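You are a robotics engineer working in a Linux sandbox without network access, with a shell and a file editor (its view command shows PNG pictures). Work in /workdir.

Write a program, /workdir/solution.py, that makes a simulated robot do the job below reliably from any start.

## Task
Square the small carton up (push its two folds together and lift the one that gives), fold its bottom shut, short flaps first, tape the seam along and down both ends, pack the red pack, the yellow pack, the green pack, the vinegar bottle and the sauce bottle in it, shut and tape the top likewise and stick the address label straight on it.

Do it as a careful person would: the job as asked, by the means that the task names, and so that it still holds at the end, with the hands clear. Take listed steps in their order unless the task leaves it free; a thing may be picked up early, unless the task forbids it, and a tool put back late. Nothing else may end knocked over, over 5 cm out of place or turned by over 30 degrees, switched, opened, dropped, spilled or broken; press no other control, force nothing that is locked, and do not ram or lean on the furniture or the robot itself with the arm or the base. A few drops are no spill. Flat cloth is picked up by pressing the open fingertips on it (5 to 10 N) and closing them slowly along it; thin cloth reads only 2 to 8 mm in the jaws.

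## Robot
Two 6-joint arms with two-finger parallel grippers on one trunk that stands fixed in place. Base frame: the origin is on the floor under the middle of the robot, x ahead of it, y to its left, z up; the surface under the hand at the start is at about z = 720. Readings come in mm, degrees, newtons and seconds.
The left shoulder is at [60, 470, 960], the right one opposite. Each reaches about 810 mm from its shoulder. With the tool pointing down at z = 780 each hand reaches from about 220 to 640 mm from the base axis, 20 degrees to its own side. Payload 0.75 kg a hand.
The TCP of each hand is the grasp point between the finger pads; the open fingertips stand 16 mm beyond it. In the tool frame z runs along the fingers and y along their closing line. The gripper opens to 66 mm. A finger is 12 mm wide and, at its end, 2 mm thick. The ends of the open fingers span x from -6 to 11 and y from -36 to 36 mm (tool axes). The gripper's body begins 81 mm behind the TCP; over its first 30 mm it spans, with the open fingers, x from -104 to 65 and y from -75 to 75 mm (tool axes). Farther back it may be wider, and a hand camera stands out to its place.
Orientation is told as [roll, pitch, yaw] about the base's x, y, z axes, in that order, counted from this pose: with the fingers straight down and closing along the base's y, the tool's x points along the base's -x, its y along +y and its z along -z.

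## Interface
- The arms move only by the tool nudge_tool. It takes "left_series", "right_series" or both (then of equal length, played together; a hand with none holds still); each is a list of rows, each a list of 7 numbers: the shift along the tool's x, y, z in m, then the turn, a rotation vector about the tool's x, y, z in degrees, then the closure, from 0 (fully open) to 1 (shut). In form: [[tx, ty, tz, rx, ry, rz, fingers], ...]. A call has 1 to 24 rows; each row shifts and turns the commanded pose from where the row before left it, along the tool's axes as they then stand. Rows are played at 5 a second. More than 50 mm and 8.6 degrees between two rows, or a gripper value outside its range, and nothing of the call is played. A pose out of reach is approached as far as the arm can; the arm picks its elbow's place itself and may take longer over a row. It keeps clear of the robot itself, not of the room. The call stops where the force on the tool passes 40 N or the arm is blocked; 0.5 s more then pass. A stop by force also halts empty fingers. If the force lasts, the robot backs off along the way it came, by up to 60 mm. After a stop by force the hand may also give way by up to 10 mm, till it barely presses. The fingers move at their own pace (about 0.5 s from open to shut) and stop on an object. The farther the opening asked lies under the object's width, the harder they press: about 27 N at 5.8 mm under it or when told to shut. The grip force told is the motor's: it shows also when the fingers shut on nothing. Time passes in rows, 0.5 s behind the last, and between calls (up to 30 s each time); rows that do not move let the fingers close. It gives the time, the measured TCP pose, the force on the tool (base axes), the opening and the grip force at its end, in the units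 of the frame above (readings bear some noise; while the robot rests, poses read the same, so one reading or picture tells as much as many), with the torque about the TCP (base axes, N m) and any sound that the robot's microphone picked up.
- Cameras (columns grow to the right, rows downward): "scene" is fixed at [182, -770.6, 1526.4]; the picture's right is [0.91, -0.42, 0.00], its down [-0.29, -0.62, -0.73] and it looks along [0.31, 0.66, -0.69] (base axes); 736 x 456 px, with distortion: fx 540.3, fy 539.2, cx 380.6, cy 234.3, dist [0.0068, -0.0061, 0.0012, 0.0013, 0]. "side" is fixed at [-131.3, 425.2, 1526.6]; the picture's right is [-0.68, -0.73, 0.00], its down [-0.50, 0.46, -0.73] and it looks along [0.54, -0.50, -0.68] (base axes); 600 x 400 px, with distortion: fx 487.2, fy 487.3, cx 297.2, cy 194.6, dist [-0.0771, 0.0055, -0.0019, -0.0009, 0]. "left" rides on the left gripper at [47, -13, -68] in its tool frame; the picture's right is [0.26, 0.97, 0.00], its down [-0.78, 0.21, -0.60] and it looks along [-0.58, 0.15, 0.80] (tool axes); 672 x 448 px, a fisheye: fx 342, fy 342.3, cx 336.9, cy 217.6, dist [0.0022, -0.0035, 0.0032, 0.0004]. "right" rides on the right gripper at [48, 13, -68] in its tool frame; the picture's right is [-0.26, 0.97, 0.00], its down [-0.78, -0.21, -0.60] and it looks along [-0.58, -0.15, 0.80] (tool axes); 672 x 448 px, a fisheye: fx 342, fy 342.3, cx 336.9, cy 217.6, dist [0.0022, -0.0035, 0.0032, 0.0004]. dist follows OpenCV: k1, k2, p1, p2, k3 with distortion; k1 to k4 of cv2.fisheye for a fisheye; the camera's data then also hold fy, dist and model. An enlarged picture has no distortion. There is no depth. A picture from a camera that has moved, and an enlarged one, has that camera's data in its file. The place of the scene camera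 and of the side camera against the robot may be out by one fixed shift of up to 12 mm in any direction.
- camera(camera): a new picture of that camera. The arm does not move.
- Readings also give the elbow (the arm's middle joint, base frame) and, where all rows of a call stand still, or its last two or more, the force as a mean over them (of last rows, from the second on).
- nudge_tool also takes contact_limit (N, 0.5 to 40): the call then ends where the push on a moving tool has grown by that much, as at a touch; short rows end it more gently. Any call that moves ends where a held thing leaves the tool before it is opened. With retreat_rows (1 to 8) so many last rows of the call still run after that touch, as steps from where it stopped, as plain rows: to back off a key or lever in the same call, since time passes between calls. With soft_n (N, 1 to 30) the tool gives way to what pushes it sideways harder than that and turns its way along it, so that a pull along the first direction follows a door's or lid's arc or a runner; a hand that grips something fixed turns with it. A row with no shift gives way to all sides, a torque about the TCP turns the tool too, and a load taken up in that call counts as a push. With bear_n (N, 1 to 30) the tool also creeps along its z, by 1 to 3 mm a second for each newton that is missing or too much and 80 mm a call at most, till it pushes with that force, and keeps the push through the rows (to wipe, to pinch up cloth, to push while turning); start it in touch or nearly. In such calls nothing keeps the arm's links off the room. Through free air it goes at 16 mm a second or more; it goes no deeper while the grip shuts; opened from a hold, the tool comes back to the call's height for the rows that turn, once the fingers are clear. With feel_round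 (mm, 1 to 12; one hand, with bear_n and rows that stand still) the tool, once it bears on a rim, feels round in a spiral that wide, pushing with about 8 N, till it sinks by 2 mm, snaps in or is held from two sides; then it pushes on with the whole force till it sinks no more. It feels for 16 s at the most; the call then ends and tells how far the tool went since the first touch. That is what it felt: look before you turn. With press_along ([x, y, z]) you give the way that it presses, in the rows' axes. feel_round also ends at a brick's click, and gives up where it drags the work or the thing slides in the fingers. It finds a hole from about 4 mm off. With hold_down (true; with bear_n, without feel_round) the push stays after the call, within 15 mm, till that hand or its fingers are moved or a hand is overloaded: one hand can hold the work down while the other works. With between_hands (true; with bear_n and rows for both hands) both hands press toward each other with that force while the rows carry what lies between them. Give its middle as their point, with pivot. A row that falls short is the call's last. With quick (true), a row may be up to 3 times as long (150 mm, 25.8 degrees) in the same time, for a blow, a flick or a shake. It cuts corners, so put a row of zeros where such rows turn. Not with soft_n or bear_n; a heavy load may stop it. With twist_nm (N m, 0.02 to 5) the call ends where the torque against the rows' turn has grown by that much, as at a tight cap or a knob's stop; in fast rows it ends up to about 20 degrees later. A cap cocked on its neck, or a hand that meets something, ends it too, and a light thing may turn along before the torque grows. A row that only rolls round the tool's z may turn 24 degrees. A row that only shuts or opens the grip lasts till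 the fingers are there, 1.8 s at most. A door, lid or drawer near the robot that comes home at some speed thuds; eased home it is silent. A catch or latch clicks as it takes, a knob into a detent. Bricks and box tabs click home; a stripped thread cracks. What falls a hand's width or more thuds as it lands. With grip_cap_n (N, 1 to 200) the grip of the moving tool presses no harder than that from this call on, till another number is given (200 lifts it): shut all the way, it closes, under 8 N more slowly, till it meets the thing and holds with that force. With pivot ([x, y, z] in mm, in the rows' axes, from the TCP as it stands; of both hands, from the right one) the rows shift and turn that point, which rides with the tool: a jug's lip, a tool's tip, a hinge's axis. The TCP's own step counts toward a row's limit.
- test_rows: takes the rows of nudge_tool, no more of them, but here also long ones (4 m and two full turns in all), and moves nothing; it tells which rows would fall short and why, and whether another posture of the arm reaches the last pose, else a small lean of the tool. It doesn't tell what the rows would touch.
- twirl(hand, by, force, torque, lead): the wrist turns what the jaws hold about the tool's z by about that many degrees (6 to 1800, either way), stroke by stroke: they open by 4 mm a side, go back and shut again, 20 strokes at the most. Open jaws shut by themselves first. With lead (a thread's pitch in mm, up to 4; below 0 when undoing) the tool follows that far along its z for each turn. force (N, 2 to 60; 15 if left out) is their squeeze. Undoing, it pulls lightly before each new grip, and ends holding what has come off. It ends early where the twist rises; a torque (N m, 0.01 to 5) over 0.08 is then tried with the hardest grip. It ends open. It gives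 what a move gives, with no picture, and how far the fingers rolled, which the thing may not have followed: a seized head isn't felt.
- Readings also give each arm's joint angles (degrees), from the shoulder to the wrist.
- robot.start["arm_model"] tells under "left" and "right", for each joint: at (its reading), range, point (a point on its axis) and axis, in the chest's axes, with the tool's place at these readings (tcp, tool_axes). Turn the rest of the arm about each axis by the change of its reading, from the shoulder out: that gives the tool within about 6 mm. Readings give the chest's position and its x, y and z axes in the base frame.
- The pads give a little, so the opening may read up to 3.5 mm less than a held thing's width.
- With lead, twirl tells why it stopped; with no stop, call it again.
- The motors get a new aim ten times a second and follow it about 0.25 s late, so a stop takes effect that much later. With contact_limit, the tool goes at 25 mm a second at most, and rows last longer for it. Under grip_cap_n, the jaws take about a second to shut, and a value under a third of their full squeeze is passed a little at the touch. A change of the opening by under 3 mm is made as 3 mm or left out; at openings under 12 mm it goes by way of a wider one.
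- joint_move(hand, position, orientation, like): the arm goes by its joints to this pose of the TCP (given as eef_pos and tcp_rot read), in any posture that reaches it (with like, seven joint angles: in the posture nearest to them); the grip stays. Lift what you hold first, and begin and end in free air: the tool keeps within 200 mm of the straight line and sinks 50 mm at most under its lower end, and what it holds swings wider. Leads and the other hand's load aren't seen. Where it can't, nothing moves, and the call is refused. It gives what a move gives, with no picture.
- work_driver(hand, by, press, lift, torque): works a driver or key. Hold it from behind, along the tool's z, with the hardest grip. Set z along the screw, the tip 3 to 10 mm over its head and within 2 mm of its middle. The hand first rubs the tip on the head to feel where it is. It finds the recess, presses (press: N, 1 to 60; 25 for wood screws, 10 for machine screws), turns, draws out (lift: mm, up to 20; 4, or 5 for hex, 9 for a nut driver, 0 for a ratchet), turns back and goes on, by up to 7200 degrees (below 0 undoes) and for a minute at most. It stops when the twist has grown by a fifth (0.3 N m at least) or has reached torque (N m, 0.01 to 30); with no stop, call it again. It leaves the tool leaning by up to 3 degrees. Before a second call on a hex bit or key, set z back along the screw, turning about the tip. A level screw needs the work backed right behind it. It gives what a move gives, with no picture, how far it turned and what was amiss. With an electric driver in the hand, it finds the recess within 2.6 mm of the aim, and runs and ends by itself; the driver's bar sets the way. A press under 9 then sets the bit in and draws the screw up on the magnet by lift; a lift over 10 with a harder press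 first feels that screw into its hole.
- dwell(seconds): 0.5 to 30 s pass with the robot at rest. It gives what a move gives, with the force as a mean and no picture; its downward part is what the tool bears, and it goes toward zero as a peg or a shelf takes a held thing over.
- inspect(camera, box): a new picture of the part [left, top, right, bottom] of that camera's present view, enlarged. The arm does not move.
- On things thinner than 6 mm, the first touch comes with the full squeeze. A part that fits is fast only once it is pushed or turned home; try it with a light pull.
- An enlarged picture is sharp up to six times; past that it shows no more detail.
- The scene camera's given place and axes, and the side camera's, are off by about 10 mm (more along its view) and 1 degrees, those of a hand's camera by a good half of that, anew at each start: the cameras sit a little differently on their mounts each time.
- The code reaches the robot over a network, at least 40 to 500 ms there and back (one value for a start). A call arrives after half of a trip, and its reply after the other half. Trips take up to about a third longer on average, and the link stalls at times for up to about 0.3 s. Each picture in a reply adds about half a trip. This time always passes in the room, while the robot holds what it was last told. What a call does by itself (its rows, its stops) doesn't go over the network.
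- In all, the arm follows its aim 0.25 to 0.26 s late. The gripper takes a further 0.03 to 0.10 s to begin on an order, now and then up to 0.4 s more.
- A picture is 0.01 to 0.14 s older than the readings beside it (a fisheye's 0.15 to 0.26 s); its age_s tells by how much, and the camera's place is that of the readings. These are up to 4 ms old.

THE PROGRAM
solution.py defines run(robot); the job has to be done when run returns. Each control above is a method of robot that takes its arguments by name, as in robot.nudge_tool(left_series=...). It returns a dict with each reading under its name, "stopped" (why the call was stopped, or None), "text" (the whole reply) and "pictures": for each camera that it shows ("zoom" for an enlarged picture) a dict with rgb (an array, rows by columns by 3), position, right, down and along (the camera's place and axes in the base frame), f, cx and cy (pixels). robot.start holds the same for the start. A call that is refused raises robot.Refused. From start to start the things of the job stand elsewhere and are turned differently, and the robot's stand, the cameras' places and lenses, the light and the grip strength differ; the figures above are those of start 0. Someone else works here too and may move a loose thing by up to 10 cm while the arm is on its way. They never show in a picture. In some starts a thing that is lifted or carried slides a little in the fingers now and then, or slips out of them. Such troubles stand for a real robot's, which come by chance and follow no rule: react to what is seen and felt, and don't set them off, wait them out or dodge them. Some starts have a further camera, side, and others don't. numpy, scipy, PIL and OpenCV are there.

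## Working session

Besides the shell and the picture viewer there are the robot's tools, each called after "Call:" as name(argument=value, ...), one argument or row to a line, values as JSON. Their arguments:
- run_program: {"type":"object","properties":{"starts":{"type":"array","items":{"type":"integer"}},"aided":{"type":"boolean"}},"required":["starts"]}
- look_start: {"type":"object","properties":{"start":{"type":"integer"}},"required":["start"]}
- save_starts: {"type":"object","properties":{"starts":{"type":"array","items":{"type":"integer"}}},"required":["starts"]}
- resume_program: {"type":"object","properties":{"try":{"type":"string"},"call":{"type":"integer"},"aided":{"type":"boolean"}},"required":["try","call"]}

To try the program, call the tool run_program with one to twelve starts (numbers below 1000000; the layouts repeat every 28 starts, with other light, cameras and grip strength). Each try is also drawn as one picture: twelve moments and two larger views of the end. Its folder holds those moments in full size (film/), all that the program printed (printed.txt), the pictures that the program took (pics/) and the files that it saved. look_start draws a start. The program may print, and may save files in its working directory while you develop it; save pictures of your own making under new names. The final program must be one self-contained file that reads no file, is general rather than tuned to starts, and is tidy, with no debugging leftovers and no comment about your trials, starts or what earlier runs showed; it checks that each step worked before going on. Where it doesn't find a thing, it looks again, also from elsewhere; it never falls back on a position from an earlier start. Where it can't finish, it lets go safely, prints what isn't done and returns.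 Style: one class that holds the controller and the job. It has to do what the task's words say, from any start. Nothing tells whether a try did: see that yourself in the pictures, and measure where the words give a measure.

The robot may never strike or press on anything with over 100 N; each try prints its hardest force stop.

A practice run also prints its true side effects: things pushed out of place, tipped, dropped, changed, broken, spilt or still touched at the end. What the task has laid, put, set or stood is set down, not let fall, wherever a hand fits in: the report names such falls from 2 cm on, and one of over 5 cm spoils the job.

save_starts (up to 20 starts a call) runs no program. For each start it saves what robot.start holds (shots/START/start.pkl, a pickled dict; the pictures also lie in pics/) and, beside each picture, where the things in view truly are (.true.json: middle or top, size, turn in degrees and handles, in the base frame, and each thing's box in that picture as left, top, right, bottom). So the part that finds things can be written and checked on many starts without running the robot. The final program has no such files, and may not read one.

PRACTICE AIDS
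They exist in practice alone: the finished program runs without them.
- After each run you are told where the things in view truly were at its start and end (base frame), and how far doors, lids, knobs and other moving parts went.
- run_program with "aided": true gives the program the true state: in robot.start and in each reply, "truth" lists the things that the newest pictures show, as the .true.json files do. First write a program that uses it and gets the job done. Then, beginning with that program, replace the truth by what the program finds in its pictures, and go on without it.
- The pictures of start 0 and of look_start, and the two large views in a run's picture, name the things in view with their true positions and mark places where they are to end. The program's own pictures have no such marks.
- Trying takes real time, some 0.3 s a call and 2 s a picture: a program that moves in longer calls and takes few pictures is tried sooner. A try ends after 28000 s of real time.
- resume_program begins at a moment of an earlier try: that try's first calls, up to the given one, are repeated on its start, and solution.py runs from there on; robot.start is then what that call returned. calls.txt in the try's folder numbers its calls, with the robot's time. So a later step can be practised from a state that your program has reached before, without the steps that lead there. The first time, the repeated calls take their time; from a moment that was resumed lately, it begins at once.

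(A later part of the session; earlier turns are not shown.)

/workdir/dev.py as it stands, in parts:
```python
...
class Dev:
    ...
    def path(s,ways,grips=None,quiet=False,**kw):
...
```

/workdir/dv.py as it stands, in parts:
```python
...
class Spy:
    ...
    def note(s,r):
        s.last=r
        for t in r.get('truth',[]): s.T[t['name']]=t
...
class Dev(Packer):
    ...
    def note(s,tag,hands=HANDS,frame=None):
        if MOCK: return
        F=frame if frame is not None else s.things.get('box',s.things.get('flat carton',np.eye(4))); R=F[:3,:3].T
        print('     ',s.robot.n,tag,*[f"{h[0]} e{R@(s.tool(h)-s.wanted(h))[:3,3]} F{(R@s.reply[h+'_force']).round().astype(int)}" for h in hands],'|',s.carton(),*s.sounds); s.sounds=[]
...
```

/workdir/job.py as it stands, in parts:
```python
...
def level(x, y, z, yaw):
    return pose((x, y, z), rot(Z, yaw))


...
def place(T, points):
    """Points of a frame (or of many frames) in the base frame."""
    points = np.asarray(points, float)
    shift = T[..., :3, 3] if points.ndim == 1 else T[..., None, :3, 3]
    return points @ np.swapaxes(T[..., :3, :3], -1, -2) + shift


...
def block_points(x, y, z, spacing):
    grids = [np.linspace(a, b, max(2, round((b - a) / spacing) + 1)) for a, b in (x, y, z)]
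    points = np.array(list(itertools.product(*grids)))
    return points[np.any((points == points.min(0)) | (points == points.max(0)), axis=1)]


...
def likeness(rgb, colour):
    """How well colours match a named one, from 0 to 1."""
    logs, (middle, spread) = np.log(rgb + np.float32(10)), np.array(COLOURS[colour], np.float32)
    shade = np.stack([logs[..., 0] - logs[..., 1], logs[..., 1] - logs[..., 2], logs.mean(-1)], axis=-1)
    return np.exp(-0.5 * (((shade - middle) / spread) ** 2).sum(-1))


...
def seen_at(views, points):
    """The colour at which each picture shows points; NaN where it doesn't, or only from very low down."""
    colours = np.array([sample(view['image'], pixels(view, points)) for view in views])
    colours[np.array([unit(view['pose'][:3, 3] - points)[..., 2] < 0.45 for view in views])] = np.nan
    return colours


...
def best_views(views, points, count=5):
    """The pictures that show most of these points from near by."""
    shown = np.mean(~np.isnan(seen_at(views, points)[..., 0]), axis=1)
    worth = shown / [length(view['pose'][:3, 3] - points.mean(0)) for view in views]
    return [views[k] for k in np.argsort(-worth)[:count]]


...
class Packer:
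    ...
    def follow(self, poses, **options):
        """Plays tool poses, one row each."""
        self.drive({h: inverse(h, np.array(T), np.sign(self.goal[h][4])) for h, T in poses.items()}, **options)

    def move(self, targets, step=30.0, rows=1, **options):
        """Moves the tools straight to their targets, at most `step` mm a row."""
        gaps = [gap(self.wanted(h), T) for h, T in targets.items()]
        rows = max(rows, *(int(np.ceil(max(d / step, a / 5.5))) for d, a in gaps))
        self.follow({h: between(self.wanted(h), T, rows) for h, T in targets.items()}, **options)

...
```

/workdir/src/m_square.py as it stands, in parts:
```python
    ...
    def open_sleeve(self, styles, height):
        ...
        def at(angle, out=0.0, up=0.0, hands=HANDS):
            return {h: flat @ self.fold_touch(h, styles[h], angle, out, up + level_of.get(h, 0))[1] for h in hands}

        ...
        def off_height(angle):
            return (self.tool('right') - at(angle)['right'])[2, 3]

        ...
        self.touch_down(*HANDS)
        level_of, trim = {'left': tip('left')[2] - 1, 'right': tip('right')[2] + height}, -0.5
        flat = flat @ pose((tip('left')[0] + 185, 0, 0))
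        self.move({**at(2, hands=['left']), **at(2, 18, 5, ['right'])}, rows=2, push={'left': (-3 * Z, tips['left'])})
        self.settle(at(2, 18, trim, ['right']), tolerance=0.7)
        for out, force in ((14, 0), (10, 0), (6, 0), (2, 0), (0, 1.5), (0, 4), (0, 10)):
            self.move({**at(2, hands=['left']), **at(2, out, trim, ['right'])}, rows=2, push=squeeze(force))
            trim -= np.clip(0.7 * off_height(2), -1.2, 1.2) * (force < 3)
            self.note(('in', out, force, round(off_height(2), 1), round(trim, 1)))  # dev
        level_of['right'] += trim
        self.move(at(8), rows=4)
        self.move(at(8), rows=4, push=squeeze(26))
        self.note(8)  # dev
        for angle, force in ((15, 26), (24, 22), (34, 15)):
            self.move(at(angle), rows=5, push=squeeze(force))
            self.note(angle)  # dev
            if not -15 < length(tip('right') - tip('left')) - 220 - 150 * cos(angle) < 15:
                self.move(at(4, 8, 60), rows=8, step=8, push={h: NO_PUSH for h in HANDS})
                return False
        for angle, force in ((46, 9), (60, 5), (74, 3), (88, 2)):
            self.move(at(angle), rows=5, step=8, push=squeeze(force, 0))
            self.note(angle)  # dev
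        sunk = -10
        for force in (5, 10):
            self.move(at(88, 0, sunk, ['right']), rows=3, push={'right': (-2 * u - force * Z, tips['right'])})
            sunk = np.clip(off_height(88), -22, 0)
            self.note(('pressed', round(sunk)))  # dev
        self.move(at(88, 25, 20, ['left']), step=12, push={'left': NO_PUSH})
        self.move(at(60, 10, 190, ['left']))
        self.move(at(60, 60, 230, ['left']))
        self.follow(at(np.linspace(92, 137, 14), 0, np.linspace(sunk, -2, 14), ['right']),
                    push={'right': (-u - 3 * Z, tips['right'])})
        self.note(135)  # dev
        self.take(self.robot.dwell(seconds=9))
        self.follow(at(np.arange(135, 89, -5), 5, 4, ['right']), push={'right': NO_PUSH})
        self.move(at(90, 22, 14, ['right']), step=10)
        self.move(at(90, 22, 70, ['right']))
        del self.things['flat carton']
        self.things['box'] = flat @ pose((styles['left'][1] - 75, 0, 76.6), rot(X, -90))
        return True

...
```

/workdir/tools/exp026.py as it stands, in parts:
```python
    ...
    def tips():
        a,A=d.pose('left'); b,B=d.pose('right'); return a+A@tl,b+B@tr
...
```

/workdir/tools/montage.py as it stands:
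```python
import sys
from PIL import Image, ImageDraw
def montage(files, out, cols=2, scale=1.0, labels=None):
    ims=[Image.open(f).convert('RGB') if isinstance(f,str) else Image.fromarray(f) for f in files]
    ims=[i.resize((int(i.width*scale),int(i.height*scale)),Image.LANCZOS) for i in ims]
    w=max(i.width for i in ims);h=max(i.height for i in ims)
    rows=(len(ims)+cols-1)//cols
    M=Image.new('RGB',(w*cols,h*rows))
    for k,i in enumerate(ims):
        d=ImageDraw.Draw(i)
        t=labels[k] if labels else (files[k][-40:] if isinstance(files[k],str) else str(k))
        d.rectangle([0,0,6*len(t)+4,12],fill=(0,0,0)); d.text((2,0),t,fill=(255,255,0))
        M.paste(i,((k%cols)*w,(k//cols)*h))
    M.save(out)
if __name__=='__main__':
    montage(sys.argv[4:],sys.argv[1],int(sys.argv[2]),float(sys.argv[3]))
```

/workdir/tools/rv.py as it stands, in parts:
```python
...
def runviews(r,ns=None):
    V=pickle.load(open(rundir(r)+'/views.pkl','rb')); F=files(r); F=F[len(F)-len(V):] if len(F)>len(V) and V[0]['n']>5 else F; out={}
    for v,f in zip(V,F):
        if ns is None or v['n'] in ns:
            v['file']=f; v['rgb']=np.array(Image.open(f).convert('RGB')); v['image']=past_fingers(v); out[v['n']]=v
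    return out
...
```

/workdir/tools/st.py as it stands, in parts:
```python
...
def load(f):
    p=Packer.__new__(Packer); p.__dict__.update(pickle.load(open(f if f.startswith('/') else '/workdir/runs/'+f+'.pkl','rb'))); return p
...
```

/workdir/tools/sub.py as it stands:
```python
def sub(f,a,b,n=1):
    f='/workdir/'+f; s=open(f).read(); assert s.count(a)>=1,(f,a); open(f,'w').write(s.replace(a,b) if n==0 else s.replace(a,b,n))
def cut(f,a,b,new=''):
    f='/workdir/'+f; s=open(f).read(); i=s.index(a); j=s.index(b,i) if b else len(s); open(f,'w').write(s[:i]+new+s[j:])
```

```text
truly, at the start (base frame, mm): small carton middle [424.0, 18.0, 722.0], turned -83.0 degrees; red pack middle [423.0, 402.0, 782.0], turned -168.0 degrees; small carton inside top [362.0, 11.0, 798.0], turned -83.0 degrees; yellow pack middle [442.0, 329.0, 782.0], turned -165.0 degrees; green pack middle [461.0, 256.0, 782.0], turned -162.0 degrees; vinegar bottle middle [338.0, 349.0, 772.0], turned -166.0 degrees; sauce bottle middle [361.0, 262.0, 772.0], turned -166.0 degrees; address label middle [459.0, -331.0, 795.0], turned -83.0 degrees; small carton left bottom flap middle [318.0, 41.0, 728.0], turned to 0.0 degrees (shut 90.0, open 0.0); small carton front bottom flap middle [318.0, 6.0, 722.0], turned to 0.0 degrees (shut 90.0, open 0.0); small carton left wall middle [420.0, 53.0, 728.0], turned to 2.0 degrees (shut 90.0, open 0.0); small carton back bottom flap middle [336.0, -143.0, 731.0], turned to 0.0 degrees (shut 90.0, open 0.0); small carton back wall middle [441.0, -131.0, 731.0], turned to 178.0 degrees (shut 90.0, open 0.0); small carton right bottom flap middle [344.0, -178.0, 724.0], turned to -0.0 degrees (shut 90.0, open 0.0); small carton left top flap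 middle [522.0, 65.0, 728.0], turned to 0.0 degrees (shut 90.0, open 0.0); small carton front top flap middle [530.0, 30.0, 722.0], turned to 0.0 degrees (shut 90.0, open 0.0)
truly, at the end (base frame, mm): small carton middle [357.0, -80.0, 722.0], turned -85.0 degrees; red pack middle [423.0, 402.0, 782.0], turned -168.0 degrees; small carton inside top [295.0, -85.0, 798.0], turned -85.0 degrees; yellow pack middle [442.0, 329.0, 782.0], turned -165.0 degrees; green pack middle [461.0, 256.0, 782.0], turned -162.0 degrees; vinegar bottle middle [338.0, 349.0, 772.0], turned -166.0 degrees; sauce bottle middle [361.0, 262.0, 772.0], turned -166.0 degrees; address label middle [459.0, -331.0, 795.0], turned -83.0 degrees; small carton back bottom flap middle [260.0, -202.0, 823.0], turned to 0.0 degrees (shut 90.0, open 0.0); small carton back wall middle [366.0, -193.0, 823.0], turned to 139.4 degrees (shut 90.0, open 0.0); small carton left bottom flap middle [251.0, -34.0, 774.0], turned to 0.0 degrees (shut 90.0, open 0.0); small carton right bottom flap middle [268.0, -256.0, 771.0], turned to 0.0 degrees (shut 90.0, open 0.0); small carton left wall middle [353.0, -26.0, 774.0], turned to 40.6 degrees (shut 90.0, open 0.0); small carton back top flap middle [472.0, -185.0, 823.0], turned to 0.0 degrees (shut 90.0, open 0.0); small carton right wall middle [370.0, -248.0, 771.0], turned to 40.6 degrees (shut 90.0, open 0.0); small carton front bottom flap middle [251.0, -88.0, 722.0], turned to 0.2 degrees (shut 90.0, open 0.0)
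truly, parts that move: small carton left bottom flap turns from 90 (shut) to 0 (open) degrees: 0 at the start, 0 to 0 on the way, 0 at the end; small carton front bottom flap turns from 90 (shut) to 0 (open) degrees: 0 at the start, 0 to 0.3 on the way, 0.2 at the end; small carton left wall turns from 90 (shut) to 0 (open) degrees: 2 at the start, 2 to 94.3 on the way, 40.6 at the end; small carton back bottom flap turns from 90 (shut) to 0 (open) degrees: 0 at the start, 0 to 0 on the way, 0 at the end; small carton back wall turns from 90 (shut) to 0 (open) degrees: 178 at the start, 85.7 to 178 on the way, 139.4 at the end; small carton right bottom flap turns from 90 (shut) to 0 (open) degrees: -0 at the start, -0 to -0 on the way, 0 at the end; small carton left top flap turns from 90 (shut) to 0 (open) degrees: 0 at the start, 0 to 0 on the way, 0 at the end; small carton front top flap turns from 90 (shut) to 0 (open) degrees: 0 at the start, 0 to 0.5 on the way, 0.5 at the end

start 138: the program ran to its end; ended at 306 s after 173 calls; force stops 0; side effects: none; picture: runs/104_start138/film.png
truly, at the start (base frame, mm): small carton middle [362.0, -123.0, 722.0], turned -81.0 degrees; red pack middle [302.0, 161.0, 782.0], turned -36.0 degrees; small carton inside top [301.0, -133.0, 798.0], turned -81.0 degrees; yellow pack middle [344.0, 224.0, 782.0], turned -33.0 degrees; green pack middle [385.0, 287.0, 782.0], turned -30.0 degrees; vinegar bottle middle [398.0, 134.0, 772.0], turned -33.0 degrees; sauce bottle middle [448.0, 209.0, 772.0], turned -33.0 degrees; address label middle [489.0, -465.0, 795.0], turned -95.0 degrees; sampler tray middle [377.0, 202.0, 727.0], turned -33.0 degrees; small carton left wall middle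 [356.0, -88.0, 728.0], turned to 2.0 degrees (shut 90.0, open 0.0); small carton left bottom flap middle [255.0, -105.0, 728.0], turned to 0.0 degrees (shut 90.0, open 0.0); small carton front bottom flap middle [257.0, -140.0, 722.0], turned to 0.0 degrees (shut 90.0, open 0.0); small carton back wall middle [386.0, -271.0, 731.0], turned to 178.0 degrees (shut 90.0, open 0.0); small carton left top flap middle [458.0, -72.0, 728.0], turned to 0.0 degrees (shut 90.0, open 0.0); small carton front top flap middle [467.0, -106.0, 722.0], turned to 0.0 degrees (shut 90.0, open 0.0); small carton back bottom flap middle [281.0, -288.0, 731.0], turned to 0.0 degrees (shut 90.0, open 0.0)
truly, at the end (base frame, mm): small carton middle [377.0, -186.0, 722.0], turned -85.0 degrees; red pack middle [302.0, 161.0, 782.0], turned -36.0 degrees; small carton inside top [315.0, -192.0, 798.0], turned -85.0 degrees; yellow pack middle [344.0, 224.0, 782.0], turned -33.0 degrees; green pack middle [385.0, 287.0, 782.0], turned -30.0 degrees; vinegar bottle middle [398.0, 134.0, 772.0], turned -33.0 degrees; sauce bottle middle [448.0, 209.0, 772.0], turned -33.0 degrees; address label middle [489.0, -465.0, 795.0], turned -95.0 degrees; small carton back bottom flap middle [282.0, -313.0, 818.0], turned to 0.0 degrees (shut 90.0, open 0.0); small carton back wall middle [388.0, -303.0, 818.0], turned to 142.0 degrees (shut 90.0, open 0.0); small carton right bottom flap middle [291.0, -365.0, 768.0], turned to -0.0 degrees (shut 90.0, open 0.0); small carton back top flap middle [494.0, -294.0, 818.0], turned to 0.0 degrees (shut 90.0, open 0.0); small carton right wall middle [393.0, -355.0, 768.0], turned to 38.0 degrees (shut 90.0, open 0.0); small carton left bottom flap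 middle [270.0, -143.0, 771.0], turned to 0.0 degrees (shut 90.0, open 0.0); small carton left wall middle [372.0, -134.0, 771.0], turned to 38.0 degrees (shut 90.0, open 0.0); small carton front bottom flap middle [271.0, -196.0, 722.0], turned to 0.1 degrees (shut 90.0, open 0.0)
truly, parts that move: small carton left wall turns from 90 (shut) to 0 (open) degrees: 2 at the start, 2 to 90.6 on the way, 38 at the end; small carton left bottom flap turns from 90 (shut) to 0 (open) degrees: 0 at the start, 0 to 0 on the way, 0 at the end; small carton front bottom flap turns from 90 (shut) to 0 (open) degrees: 0 at the start, 0 to 0.1 on the way, 0.1 at the end; small carton back wall turns from 90 (shut) to 0 (open) degrees: 178 at the start, 89.4 to 178 on the way, 142 at the end; small carton left top flap turns from 90 (shut) to 0 (open) degrees: 0 at the start, 0 to 0 on the way, 0 at the end; small carton front top flap turns from 90 (shut) to 0 (open) degrees: 0 at the start, 0 to 0.3 on the way, 0.3 at the end; small carton back bottom flap turns from 90 (shut) to 0 (open) degrees: 0 at the start, 0 to 0 on the way, 0 at the end; bench scale tare button slides from 0 (shut) to 2 (open) mm: -0 at the start, -0 to -0 on the way, -0 at the end

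start 139: the program ran to its end; ended at 323 s after 194 calls; force stops 0; side effects: none; picture: runs/104_start139/film.png
truly, at the start (base frame, mm): small carton middle [478.0, -26.0, 722.0], turned -84.0 degrees; red pack middle [640.0, 321.0, 782.0], turned 126.0 degrees; small carton inside top [416.0, -33.0, 798.0], turned -84.0 degrees; yellow pack middle [582.0, 274.0, 782.0], turned 129.0 degrees; green pack middle [523.0, 227.0, 782.0], turned 132.0 degrees; vinegar bottle middle [557.0, 376.0, 772.0], turned 129.0 degrees; sauce bottle middle [487.0, 319.0, 772.0], turned 129.0 degrees; address label middle [528.0, -366.0, 795.0], turned -102.0 degrees; small carton left bottom flap middle [372.0, -3.0, 728.0], turned to 0.0 degrees (shut 90.0, open 0.0); small carton front bottom flap middle [372.0, -38.0, 722.0], turned to 0.0 degrees (shut 90.0, open 0.0); small carton left wall middle [474.0, 9.0, 728.0], turned to 2.0 degrees (shut 90.0, open 0.0); small carton back bottom flap middle [389.0, -187.0, 731.0], turned to 0.0 degrees (shut 90.0, open 0.0); small carton right bottom flap middle [397.0, -221.0, 724.0], turned to -0.0 degrees (shut 90.0, open 0.0); small carton back wall middle [495.0, -175.0, 731.0], turned to 178.0 degrees (shut 90.0, open 0.0); small carton right wall middle [499.0, -210.0, 724.0], turned to 2.0 degrees (shut 90.0, open 0.0); sampler tray middle [557.0, 305.0, 727.0], turned 129.0 degrees
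truly, at the end (base frame, mm): small carton middle [405.0, -110.0, 722.0], turned -82.0 degrees; red pack middle [640.0, 321.0, 782.0], turned 126.0 degrees; small carton inside top [344.0, -119.0, 798.0], turned -82.0 degrees; yellow pack middle [582.0, 274.0, 782.0], turned 129.0 degrees; green pack middle [523.0, 227.0, 782.0], turned 132.0 degrees; vinegar bottle middle [557.0, 376.0, 772.0], turned 129.0 degrees; sauce bottle middle [487.0, 319.0, 772.0], turned 129.0 degrees; address label middle [528.0, -366.0, 795.0], turned -102.0 degrees; small carton back bottom flap middle [316.0, -240.0, 820.0], turned to 0.0 degrees (shut 90.0, open 0.0); small carton back wall middle [421.0, -225.0, 820.0], turned to 140.8 degrees (shut 90.0, open 0.0); small carton right bottom flap middle [327.0, -292.0, 770.0], turned to 0.1 degrees (shut 90.0, open 0.0); small carton right wall middle [428.0, -278.0, 770.0], turned to 39.2 degrees (shut 90.0, open 0.0); small carton back top flap middle [526.0, -211.0, 820.0], turned to 0.0 degrees (shut 90.0, open 0.0); small carton right top flap middle [530.0, -263.0, 770.0], turned to 0.5 degrees (shut 90.0, open 0.0); label feeder middle [554.0, -371.0, 757.0], turned -102.0 degrees; small carton left bottom flap middle [297.0, -71.0, 773.0], turned to 0.0 degrees (shut 90.0, open 0.0)
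truly, parts that move: small carton left bottom flap turns from 90 (shut) to 0 (open) degrees: 0 at the start, 0 to 0 on the way, 0 at the end; small carton front bottom flap turns from 90 (shut) to 0 (open) degrees: 0 at the start, 0 to 0.3 on the way, 0.2 at the end; small carton left wall turns from 90 (shut) to 0 (open) degrees: 2 at the start, 2 to 91.9 on the way, 39.2 at the end; small carton back bottom flap turns from 90 (shut) to 0 (open) degrees: 0 at the start, 0 to 0 on the way, 0 at the end; small carton right bottom flap turns from 90 (shut) to 0 (open) degrees: -0 at the start, -0 to 0.1 on the way, 0.1 at the end; small carton back wall turns from 90 (shut) to 0 (open) degrees: 178 at the start, 88.1 to 178 on the way, 140.8 at the end; small carton right wall turns from 90 (shut) to 0 (open) degrees: 2 at the start, 2 to 91.9 on the way, 39.2 at the end; bench scale tare button slides from 0 (shut) to 2 (open) mm: -0 at the start, -0 to -0 on the way, -0 at the end
```

```bash
cd /workdir; sed -n '/^plan/,$p' runs/104_start127/log.txt | cut -c1-165 | head -48; echo; grep -v '^      ' runs/104_start115/log.txt | cut -c1-150 | tail -22 | head -12
```

```text
plan 21 [ 357.  -124.4] -84 {'left': (-25, 150, -1), 'right': (-25, 150, -1)}
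   saw flat carton [47, 48] 0.33 at [ 437 -119  718] -79 moved [ 0.1 -1.4 -2.4] -0.4 err [-3.4  0.4 -2.2] -0.6
      51 touch l e[0.  0.9 3.1] F[-4 -2  2] r e[ 0.6 -2.3 -0.8] F[ 0 -1  2] | lw:2 c[426, -46, 722] -78 0
      52 touch l e[-0.1  0.8  3.2] F[-5 -4  2] r e[ 1.8 -3.2 -2.1] F[ 1 -3  0] | lw:2 c[426, -46, 722] -78 0
      53 touch l e[0.7 1.4 4.3] F[-5 -3  1] r e[ 2.1 -3.1 -2. ] F[ 1 -3  3] | lw:2 c[426, -46, 725] -78 2
      54 touch r e[ 2.1 -2.9  0.3] F[ 3 -6  6] | lw:2 c[426, -46, 725] -78 2
      55 touch r e[ 2.1 -1.5  3.1] F[ 3 -8 11] | lw:2 c[426, -46, 726] -78 2
   saw flat carton [63, 64] 0.38 at [ 366 -126  719] -82 moved [ 9.1 -2.  -1.6] 1.9 err [-6.9 -0.  -1.5] 0.7
plan 23 [ 366.2 -126.4] -82 {'left': (-45, 150, -1), 'right': (-45, 150, -1)}
   saw flat carton [68, 69] 0.42 at [ 369 -126  720] -83 moved [3.2 0.5 1.1] -0.4 err [-3.2  0.5 -0.4] 0.3
      79 touch l e[-1.5 -2.  -1.7] F[-3 -2  3] r e[ 0.2 -0.5  1.3] F[0 0 3] | lw:2 c[363, -52, 722] -83 0
      80 touch l e[ 0.4 -0.8 -0.1] F[-3 -1  1] r e[-0.  -1.5 -0.6] F[ 1 -2  1] | lw:2 c[363, -52, 722] -83 0
      81 touch l e[ 0.4 -0.8  0.9] F[-4 -2  2] r e[-0.3 -1.6  0.7] F[ 0 -3  2] | lw:2 c[363, -52, 722] -83 0
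      82 touch r e[-0.3 -1.   1.2] F[ 2 -4  6] | lw:2 c[363, -52, 722] -83 0
      83 touch r e[-0.1  0.   4.4] F[ 4 -9 19] | lw:2 c[363, -52, 722] -83 0
      87 ('in', 14, 0, np.float64(-0.3), np.float64(-0.3)) l e[ 0.8  0.  -1. ] F[-3 -2  3] r e[-0.5  1.8  0.2] F[ 0 -3  1] | lw:2 c[363, -52, 722] -83 0
      88 ('in', 10, 0, np.float64(-0.3), np.float64(-0.0)) l e[ 0.8  0.  -1. ] F[-3 -2  2] r e[-0.5  2.1 -0.1] F[ 1 -3  2] | lw:2 c[363, -52, 722] -83 0
      89 ('in', 6, 0, np.float64(0.6), np.float64(-0.5)) l e[ 0.7  0.  -1.1] F[-3 -2  3] r e[-0.1  2.9  0.7] F[ 2 -4  2] | lw:2 c[363, -52, 722] -83 0
      90 ('in', 2, 0, np.float64(0.2), np.float64(-0.6)) l e[ 0.8  0.1 -1.1] F[-3 -1  3] r e[0.6 1.5 0.7] F[ 3 -2  2] | lw:2 c[364, -49, 722] -84 0
      91 ('in', 0, 1.5, np.float64(-0.2), np.float64(-0.5)) l e[ 0.6  0.2 -1.2] F[-2  0  4] r e[2.  2.1 0.5] F[ 4 -3  3] | lw:2 c[364, -49, 722] -84 0
      92 ('in', 0, 4, np.float64(0.0), np.float64(-0.5)) l e[ 0.8  0.1 -1.1] F[-7 -1  5] r e[1.7 2.9 0.5] F[ 6 -3  0] | lw:2 c[364, -48, 722] -83 0
      93 ('in', 0, 10, np.float64(-0.1), np.float64(-0.5)) l e[ 0.9  0.  -1. ] F[-12  -1   6] r e[1.3 3.6 0.4] F[11 -1  1] | lw:2 c[364, -48, 722] -83 0
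      95 8 l e[ 1.4  0.4 -1. ] F[-25  -1  10] r e[1.2 0.7 0.3] F[21  4 -2] | lw:8 c[363, -48, 722] -84 0
      96 15 l e[ 1.4  0.4 -1.1] F[-25  -1   7] r e[0.6 0.9 1.4] F[23  3  2] | lw:15 c[364, -48, 722] -84 0
      97 24 l e[ 1.7  0.2 -1.1] F[-17   1   6] r e[-0.2  4.2  4.2] F[19 -1  3] | lw:26 c[364, -48, 722] -83 0
      98 34 l e[ 1.3 -1.6 -1.5] F[-8  4  2] r e[-0.9  5.4  5.5] F[13 -1  2] | lw:37 c[364, -49, 723] -83 1
      99 46 l e[ 0.4 -3.3 -4.1] F[-2  4 -4] r e[-1.6  4.3  5.4] F[7 1 1] | lw:50 c[362, -49, 724] -82 1
      100 60 l e[-2.   0.3 -0.7] F[-4  1  0] r e[-4.1  1.4  2.2] F[ 3  0 -1] | lw:64 c[367, -86, 727] -83 3
      101 74 l e[-1.3 -0.4 -1.5] F[-7 -2  1] r e[-1.3  2.4  2.8] F[ 2  0 -1] | lw:77 c[373, -140, 729] -84 3
      102 88 l e[-1.6  0.4 -1.8] F[-5 -1  1] r e[0.6 1.9 2.2] F[ 3  1 -3] | lw:90 c[378, -187, 730] -84 4
      103 ('pressed', 0) l e[-0.5  1.2 -1.6] F[-4  0  1] r e[-3.   2.3 10.3] F[ 2 -5 30] | lw:93 c[380, -188, 730] -84 4
      104 ('pressed', 0) l e[-0.3  0.6 -1.6] F[-4 -1  0] r e[0.3 0.3 0.7] F[2 0 0] | lw:92 c[378, -189, 730] -84 4
      108 135 l e[-1.9  0.7 -0.9] F[3 2 0] r e[-1.2 -0.8 -0.5] F[ 3 -3  2] | lw:40 c[363, -124, 722] -81 0
   saw box [115, 116] 0.11 at [ 376 -203  798] -82 moved [ -1.7 -10.5   1.7] 0.3 err [ 13.2 -79.5   0.9] -1.4 sh -5 [-1  1  0  0  1  2  0  0] | lw:40 rw:40
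   at call 116 in square_up
Trouble in squaring the carton up: the carton has sprung back
   saw box [124, 125] 0.11 at [ 375 -204  798] -82 moved [-1.4 -0.2 -0. ] 0.5 err [ 11.8 -79.7   0.9] -0.9 sh -2 [-2  1  0  0  2  4  1  0] | lw:40 rw:40
   saw box [129, 130] 0.12 at [ 374 -204  798] -82 moved [-1.2 -0.7  0.4] 0.0 err [ 10.6 -80.4   1.3] -0.9 sh -3 [-2  1 -1  0  3  4  1  0] | lw:40 rw:40
   at call 130 in square_up
Trouble in squaring the carton up: the carton has sprung back
   saw box [138, 139] 0.12 at [ 373 -204  798] -82 moved [-0.6  0.2 -0.7] 0.1 err [ 10.  -80.2   0.6] -0.9 sh -2 [-2  1 -1  1  3  5  2  0] | lw:40 rw:40
   saw box [143, 144] 0.12 at [ 372 -204  798] -82 moved [-0.6 -0.2  0.6] 0.1 err [  9.5 -80.3   1.2] -0.8 sh -3 [-2  1 -1  0  3  5  3  0] | lw:40 rw:40
   at call 144 in square_up
GIVEN UP squaring the carton up the carton has sprung back
FAILED squaring the carton up

   MISS tray [44, 47] 0.14 at [321 290 718] 101
   MISS tray [44, 47, 50] 0.12 at [323 279 719] 100
   MISS tray [47, 50, 53] 0.14 at [322 289 717] 101
   at call 53 in look_for < find_all < survey < survey
Trouble in finding the things: the tray is not to be seen
agreeing 1891
   saw flat carton [94, 98, 99] 0.37 at [ 431 -107  718] -84 moved [0.  0.6 0.4] -0.4 err [-0.9 -0.3 -2.5] -0.8
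   MISS tray [94, 98, 99] 0.18 at [322 291 718] 101
   MISS tray [102, 105] 0.12 at [330 285 720] 101
   MISS tray [102, 105, 108] 0.11 at [330 285 721] 101
   MISS tray [105, 108, 111] 0.14 at [323 290 719] 101
   at call 111 in look_for < find_all < survey < survey
```

```bash
cd /workdir; python3 - <<'E'
import sys,re; sys.path.insert(0,'tools')
from sub import sub,cut
cut('src/m_square.py',"        sunk = -10\n","        self.move(at(60, 10, 190","""        self.move(at(88, 0, -4, ['right']), rows=4, push={'right': (-2 * u - 8 * Z, tips['right'])})
        self.note('pressed')  # dev
        self.move(at(88, 14, 0, ['left']), step=4, push={'left': NO_PUSH})
        self.note('left out')  # dev
        self.move(at(88, 28, 20, ['left']), step=12)
""")
cut('src/m_square.py',"        self.follow(at(np.linspace(92","        self.note(135)","""        self.follow(at(np.linspace(92, 137, 14), 0, -4, ['right']), push={'right': (-u - 4 * Z, tips['right'])})
""")
sub('src/m_square.py',"round(off_height(2), 1), round(trim, 1)))","'%.1f %.1f'%(off_height(2),trim)))")
E
grep -h "saw tray\|MISS tray" runs/10[024]_start*/log.txt | awk '{for(i=1;i<=NF;i++) if($i=="at") printf "%s ",$(i-1)}'; echo; grep -c "plan" runs/104_start*/log.txt | tr '\n' ' '; echo; grep -h "Trouble\|STOP" runs/104_start*/log.txt | sort | uniq -c; grep -h " 15 l e" runs/104_start*/log.txt | sed 's/.*| //' | cut -c1-6 | tr '\n' ' '; cat tools/rv.py; python3 tools/rv.py 104_start115 3 0.6 9 14 18 44 47 50 2>&1 | tail -1; ls runs/104_start115/pics | head -8
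```

```text
0.46 0.46 0.41 0.42 0.46 0.51 0.48 0.38 0.49 0.46 0.42 0.49 0.41 0.30 0.30 0.45 0.48 0.50 0.15 0.14 0.12 0.14 0.18 0.12 0.11 0.14 0.14 0.09 0.10 0.13 0.38 0.34 0.46 0.45 0.45 0.48 0.42 0.40 0.49 0.49 0.38 
runs/104_start115/log.txt:0 runs/104_start116/log.txt:2 runs/104_start122/log.txt:2 runs/104_start125/log.txt:1 runs/104_start126/log.txt:3 runs/104_start127/log.txt:2 runs/104_start130/log.txt:2 runs/104_start131/log.txt:2 runs/104_start132/log.txt:2 runs/104_start136/log.txt:2 runs/104_start138/log.txt:1 runs/104_start139/log.txt:2 
      2 Trouble in finding the things: the tray is not to be seen
     16 Trouble in squaring the carton up: the box is not to be seen
     13 Trouble in squaring the carton up: the carton has sprung back
      2 Trouble in standing it bottom up: the carton slipped
lw:15  lw:15  lw:15  lw:2 r lw:15  lw:15  lw:14  lw:15  lw:14  lw:16  lw:16  lw:15  import sys,pickle,glob; sys.path.insert(0,'/workdir'); sys.path.insert(0,'/workdir/tools')
from dv import *
from PIL import Image
from montage import montage
def rundir(r): return sorted(glob.glob(f'/workdir/runs/{r}*'))[0] if '/' not in r else r
def files(r): return [f for f in sorted(glob.glob(rundir(r)+'/pics/*.png'),key=lambda f:int(f.split('/')[-1].split('_')[0])) if '/000_' not in f and ('left' in f or 'right' in f)]
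def runviews(r,ns=None):
    V=pickle.load(open(rundir(r)+'/views.pkl','rb')); F=files(r); F=F[len(F)-len(V):] if len(F)>len(V) and V[0]['n']>5 else F; out={}
    for v,f in zip(V,F):
        if ns is None or v['n'] in ns:
            v['file']=f; v['rgb']=np.array(Image.open(f).convert('RGB')); v['image']=past_fingers(v); out[v['n']]=v
    return out
if __name__=='__main__':
    ns=[int(a) for a in sys.argv[4:]]; V=runviews(sys.argv[1],ns); montage([V[n]['rgb'] for n in ns],'/workdir/view/m.png',int(sys.argv[2]),float(sys.argv[3]),[str(n) for n in ns])
KeyError: 14
000_left.json
000_left.png
000_right.json
000_right.png
000_scene.json
000_scene.png
000_side.json
000_side.png
```

```bash
cd /workdir; head -5 runs/104_start115/log.txt | cut -c1-140; grep "carton slipped" -B14 runs/104_start13[26]/log.txt runs/104_start122/log.txt | grep -v '^[^ ]*-      ' | cut -c1-175 | head -8; python3 - <<'E'
import sys; sys.path.insert(0,'tools')
from rv import *
V=runviews('104_start115'); ns=list(V)[:16]; print(ns)
T=level(321,290,718,101); corners=place(T,MODELS['tray'][0][1]); B=best_views([V[n] for n in ns],corners)
montage([v['rgb'] for v in B[:2]],'/workdir/view/m.png',2,0.8,[str(v['n']) for v in B[:2]])
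P=place(T,block_points((-80,80),(-100,100),(8,8.1),40)); c=np.nanmedian(seen_at(B,P).reshape(-1,3),0); print(c,likeness(c,'grey'))
E
```

```text
== 0 finding the things call 0 t 0 cpu 1
agreeing 1863
   saw flat carton [36, 40, 41] 0.41 at [ 431 -108  717] -83 err [-1.4 -1.  -2.9] -0.4
   MISS tray [36, 40, 41] 0.15 at [320 290 719] 101
   MISS tray [44, 47] 0.14 at [321 290 718] 101
runs/104_start132/log.txt-   leap left 157 [ 52.3  26.2 106.3 -20.6 -12.3 -10.1] [-0.1 -0.  -0.  -1.1  0.2  0.9]
runs/104_start132/log.txt-   leap left 175 [ 73.2  -8.2 109.7  35.   19.   20.1] [ 0.  -0.2  0.1 -0.1 -0.1 -0.1]
runs/104_start132/log.txt-   MISS box [180, 181] 0.14 at [ 405 -211  797] -83 moved [  65.2 -111.4  -66.8] -42.2 err [  28.2 -128.4    0.2] 0.8 sh -9 [-1  0  0 -3 -1  2  0 -1]
runs/104_start132/log.txt-   MISS box [181, 184, 185] 0.17 at [ 391 -203  798] -82 moved [  51.1 -103.4  -65.8] -41.0 err [  16.1 -119.4    1.2] 1.0 sh -9 [-1  0  0 -3 -1  2  
runs/104_start132/log.txt-   MISS box [185, 188, 189] 0.15 at [ 386 -196  798] -83 moved [ 45.6 -96.5 -66.3] -41.8 err [  10.6 -112.5    0.7] 0.2 sh -9 [-1  0  0 -3 -1  2  0 -
runs/104_start132/log.txt-   saw box [189, 192, 193] 0.19 at [ 395 -197  794] -82 moved [ 54.8 -97.2 -70.4] -41.3 err [  19.8 -113.2   -3.4] 0.7 sh -7 [-1  3  0 -4 -4  4  0  2
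runs/104_start132/log.txt-   at call 193 in carry < shift_box < stand_box < <lambda>
runs/104_start132/log.txt:Trouble in standing it bottom up: the carton slipped
[4, 5, 9, 10, 15, 16, 20, 21, 25, 26, 30, 31, 35, 36, 40, 41]
[222.6 190.6 165.4] 0.05109338
```

View /workdir/view/m.png

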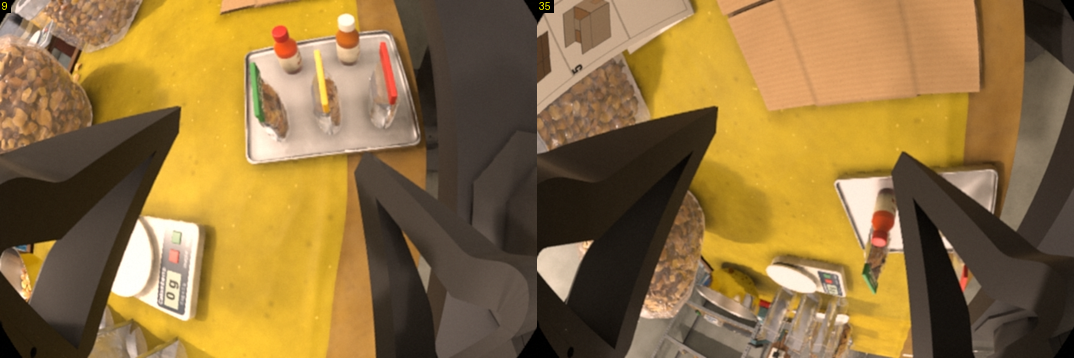

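```bash
cd /workdir; cat > /tmp/wb.py <<'E'
import sys; sys.path.insert(0,'/workdir/tools')
from rv import *
np.set_printoptions(precision=2)
def sh(c): l=np.log(c+10); return np.array([l[0]-l[1],l[1]-l[2],l.mean()])
def fing(v):
    pts=np.array([(x,s*(v['opening']/2+0.2*(16-z)),z) for x in (10,) for z in (-10,-20,-30) for s in (1,-1)]); 
    m=np.isnan(v['image'][...,0]); m=ndimage.binary_erosion(m,iterations=12); px=v['rgb'][m].astype(float); px=px[px.max(1)<1.5*px.min(1)+12]; return px[px.sum(1)>np.percentile(px.sum(1),30)].mean(0)
for r in sorted(glob.glob('/workdir/runs/10[24]_start*')):
    ns=[v['n'] for v in pickle.load(open(r+'/views.pkl','rb'))[:16]]; V=list(runviews(r,ns).values())
    W=pickle.load(open(r+('/s1.pkl' if os.path.exists(r+'/s1.pkl') else '/sx.pkl'),'rb'))['things']; T=W.get('tray',level(321,290,718,101)); out=[]
    for h in HANDS:
        own=[v for v in V if v['hand']==h]; f=np.median([fing(v) for v in own],0)
        tr=np.nanmedian(seen_at(own,place(T,block_points((-80,80),(-100,100),(8,8.1),40))).reshape(-1,3),0); ca=np.nanmedian(seen_at(own,place(W['flat carton'],block_points((-150,150),(-110,110),(9,9.1),40))).reshape(-1,3),0)
        out+=[np.r_[np.log(f[0]/f[1]),np.log(f[1]/f[2]),f.mean()/100],sh(tr)[:2] if h=='left' else '',sh(ca)[:2]]
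    print(r[-3:],*out)
E
python3 /tmp/wb.py 2>&1 | grep -v Warn | tr -d '[' | sed 's/  */ /g'
```

```text
rt1 0.01 0.1 0.51] 0.05 0.03] 0.16 0.3 ] -0.04 0.05 0.49] 0.15 0.3 ]
t11 0.05 0.19 0.48] 0.02 0.08] 0.19 0.35] 0.01 0.09 0.64] 0.18 0.34]
t16 0.02 0.1 0.6 ] 0.03 0.03] 0.18 0.32] -0.04 0.06 0.6 ] 0.13 0.31]
t17 0.03 0.07 0.59] 0.01 0.01] 0.17 0.29] -0.02 0.01 0.65] 0.14 0.27]
rt2 0.02 0.14 0.57] -0.01 0.03] 0.17 0.33] -0.02 0.07 0.58] 0.14 0.31]
t21 0.03 0.1 0.55] -0.01 0.06] 0.17 0.3 ] -0.01 0.08 0.68] 0.15 0.31]
t22 0.03 0.15 0.49] 0.04 0.08] 0.2 0.36] 0.03 0.13 0.51] 0.19 0.37]
t23 0.03 0.16 0.52] 0.03 0.15] 0.19 0.37] 0.07 0.16 0.61] 0.23 0.4 ]
t25 0.05 0.15 0.59] 0.05 0.09] 0.21 0.34] 0.02 0.07 0.79] 0.19 0.31]
rt6 0.03 0.13 0.52] 0.01 0.07] 0.18 0.31] 0.01 0.05 0.74] 0.18 0.29]
rt8 0.02 0.14 0.52] 0.01 0.03] 0.16 0.31] -0. 0.11 0.6 ] 0.16 0.35]
rt9 0.03 0.1 0.52] 0.02 0.01] 0.18 0.3 ] 0.03 0.08 0.77] 0.19 0.31]
115 0.17 0.2 0.6 ] 0.15 0.12] 0.31 0.41] 0.01 0.08 0.67] 0.17 0.32]
116 -0.01 0.15 0.5 ] 0.02 0.02] 0.14 0.3 ] 0.01 0.08 0.69] 0.17 0.31]
122 0.05 0.2 0.55] 0.01 0.07] 0.18 0.36] 0. 0.11 0.93] 0.16 0.36]
125 0.04 0.14 0.6 ] 0.03 0.05] 0.18 0.35] 0.02 0.11 0.62] 0.18 0.36]
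126 0.05 0.16 0.45] 0.02 0.06] 0.19 0.34] -0.07 0.05 0.54] 0.11 0.31]
127 0.04 0.11 0.59] 0.02 0.01] 0.18 0.29] -0.01 0.04 0.84] 0.15 0.29]
130 0. 0.06 0.68] -0.01 -0.01] 0.16 0.27] 0.01 0.03 0.82] 0.17 0.26]
131 0.01 0.14 0.55] 0.02 0.06] 0.17 0.35] 0.03 0.13 0.73] 0.19 0.37]
132 0.06 0.17 0.59] 0. 0.05] 0.2 0.35] 0.06 0.13 0.66] 0.22 0.37]
136 0.02 0.13 0.5 ] 0. 0.02] 0.16 0.3 ] -0.02 0.03 0.75] 0.16 0.28]
138 -0.01 0.1 0.47] -0.03 0.02] 0.14 0.28] -0.01 0.07 0.62] 0.15 0.31]
139 0.07 0.08 0.69] 0.06 0.04] 0.23 0.29] -0.01 0. 0.67] 0.16 0.25]
```

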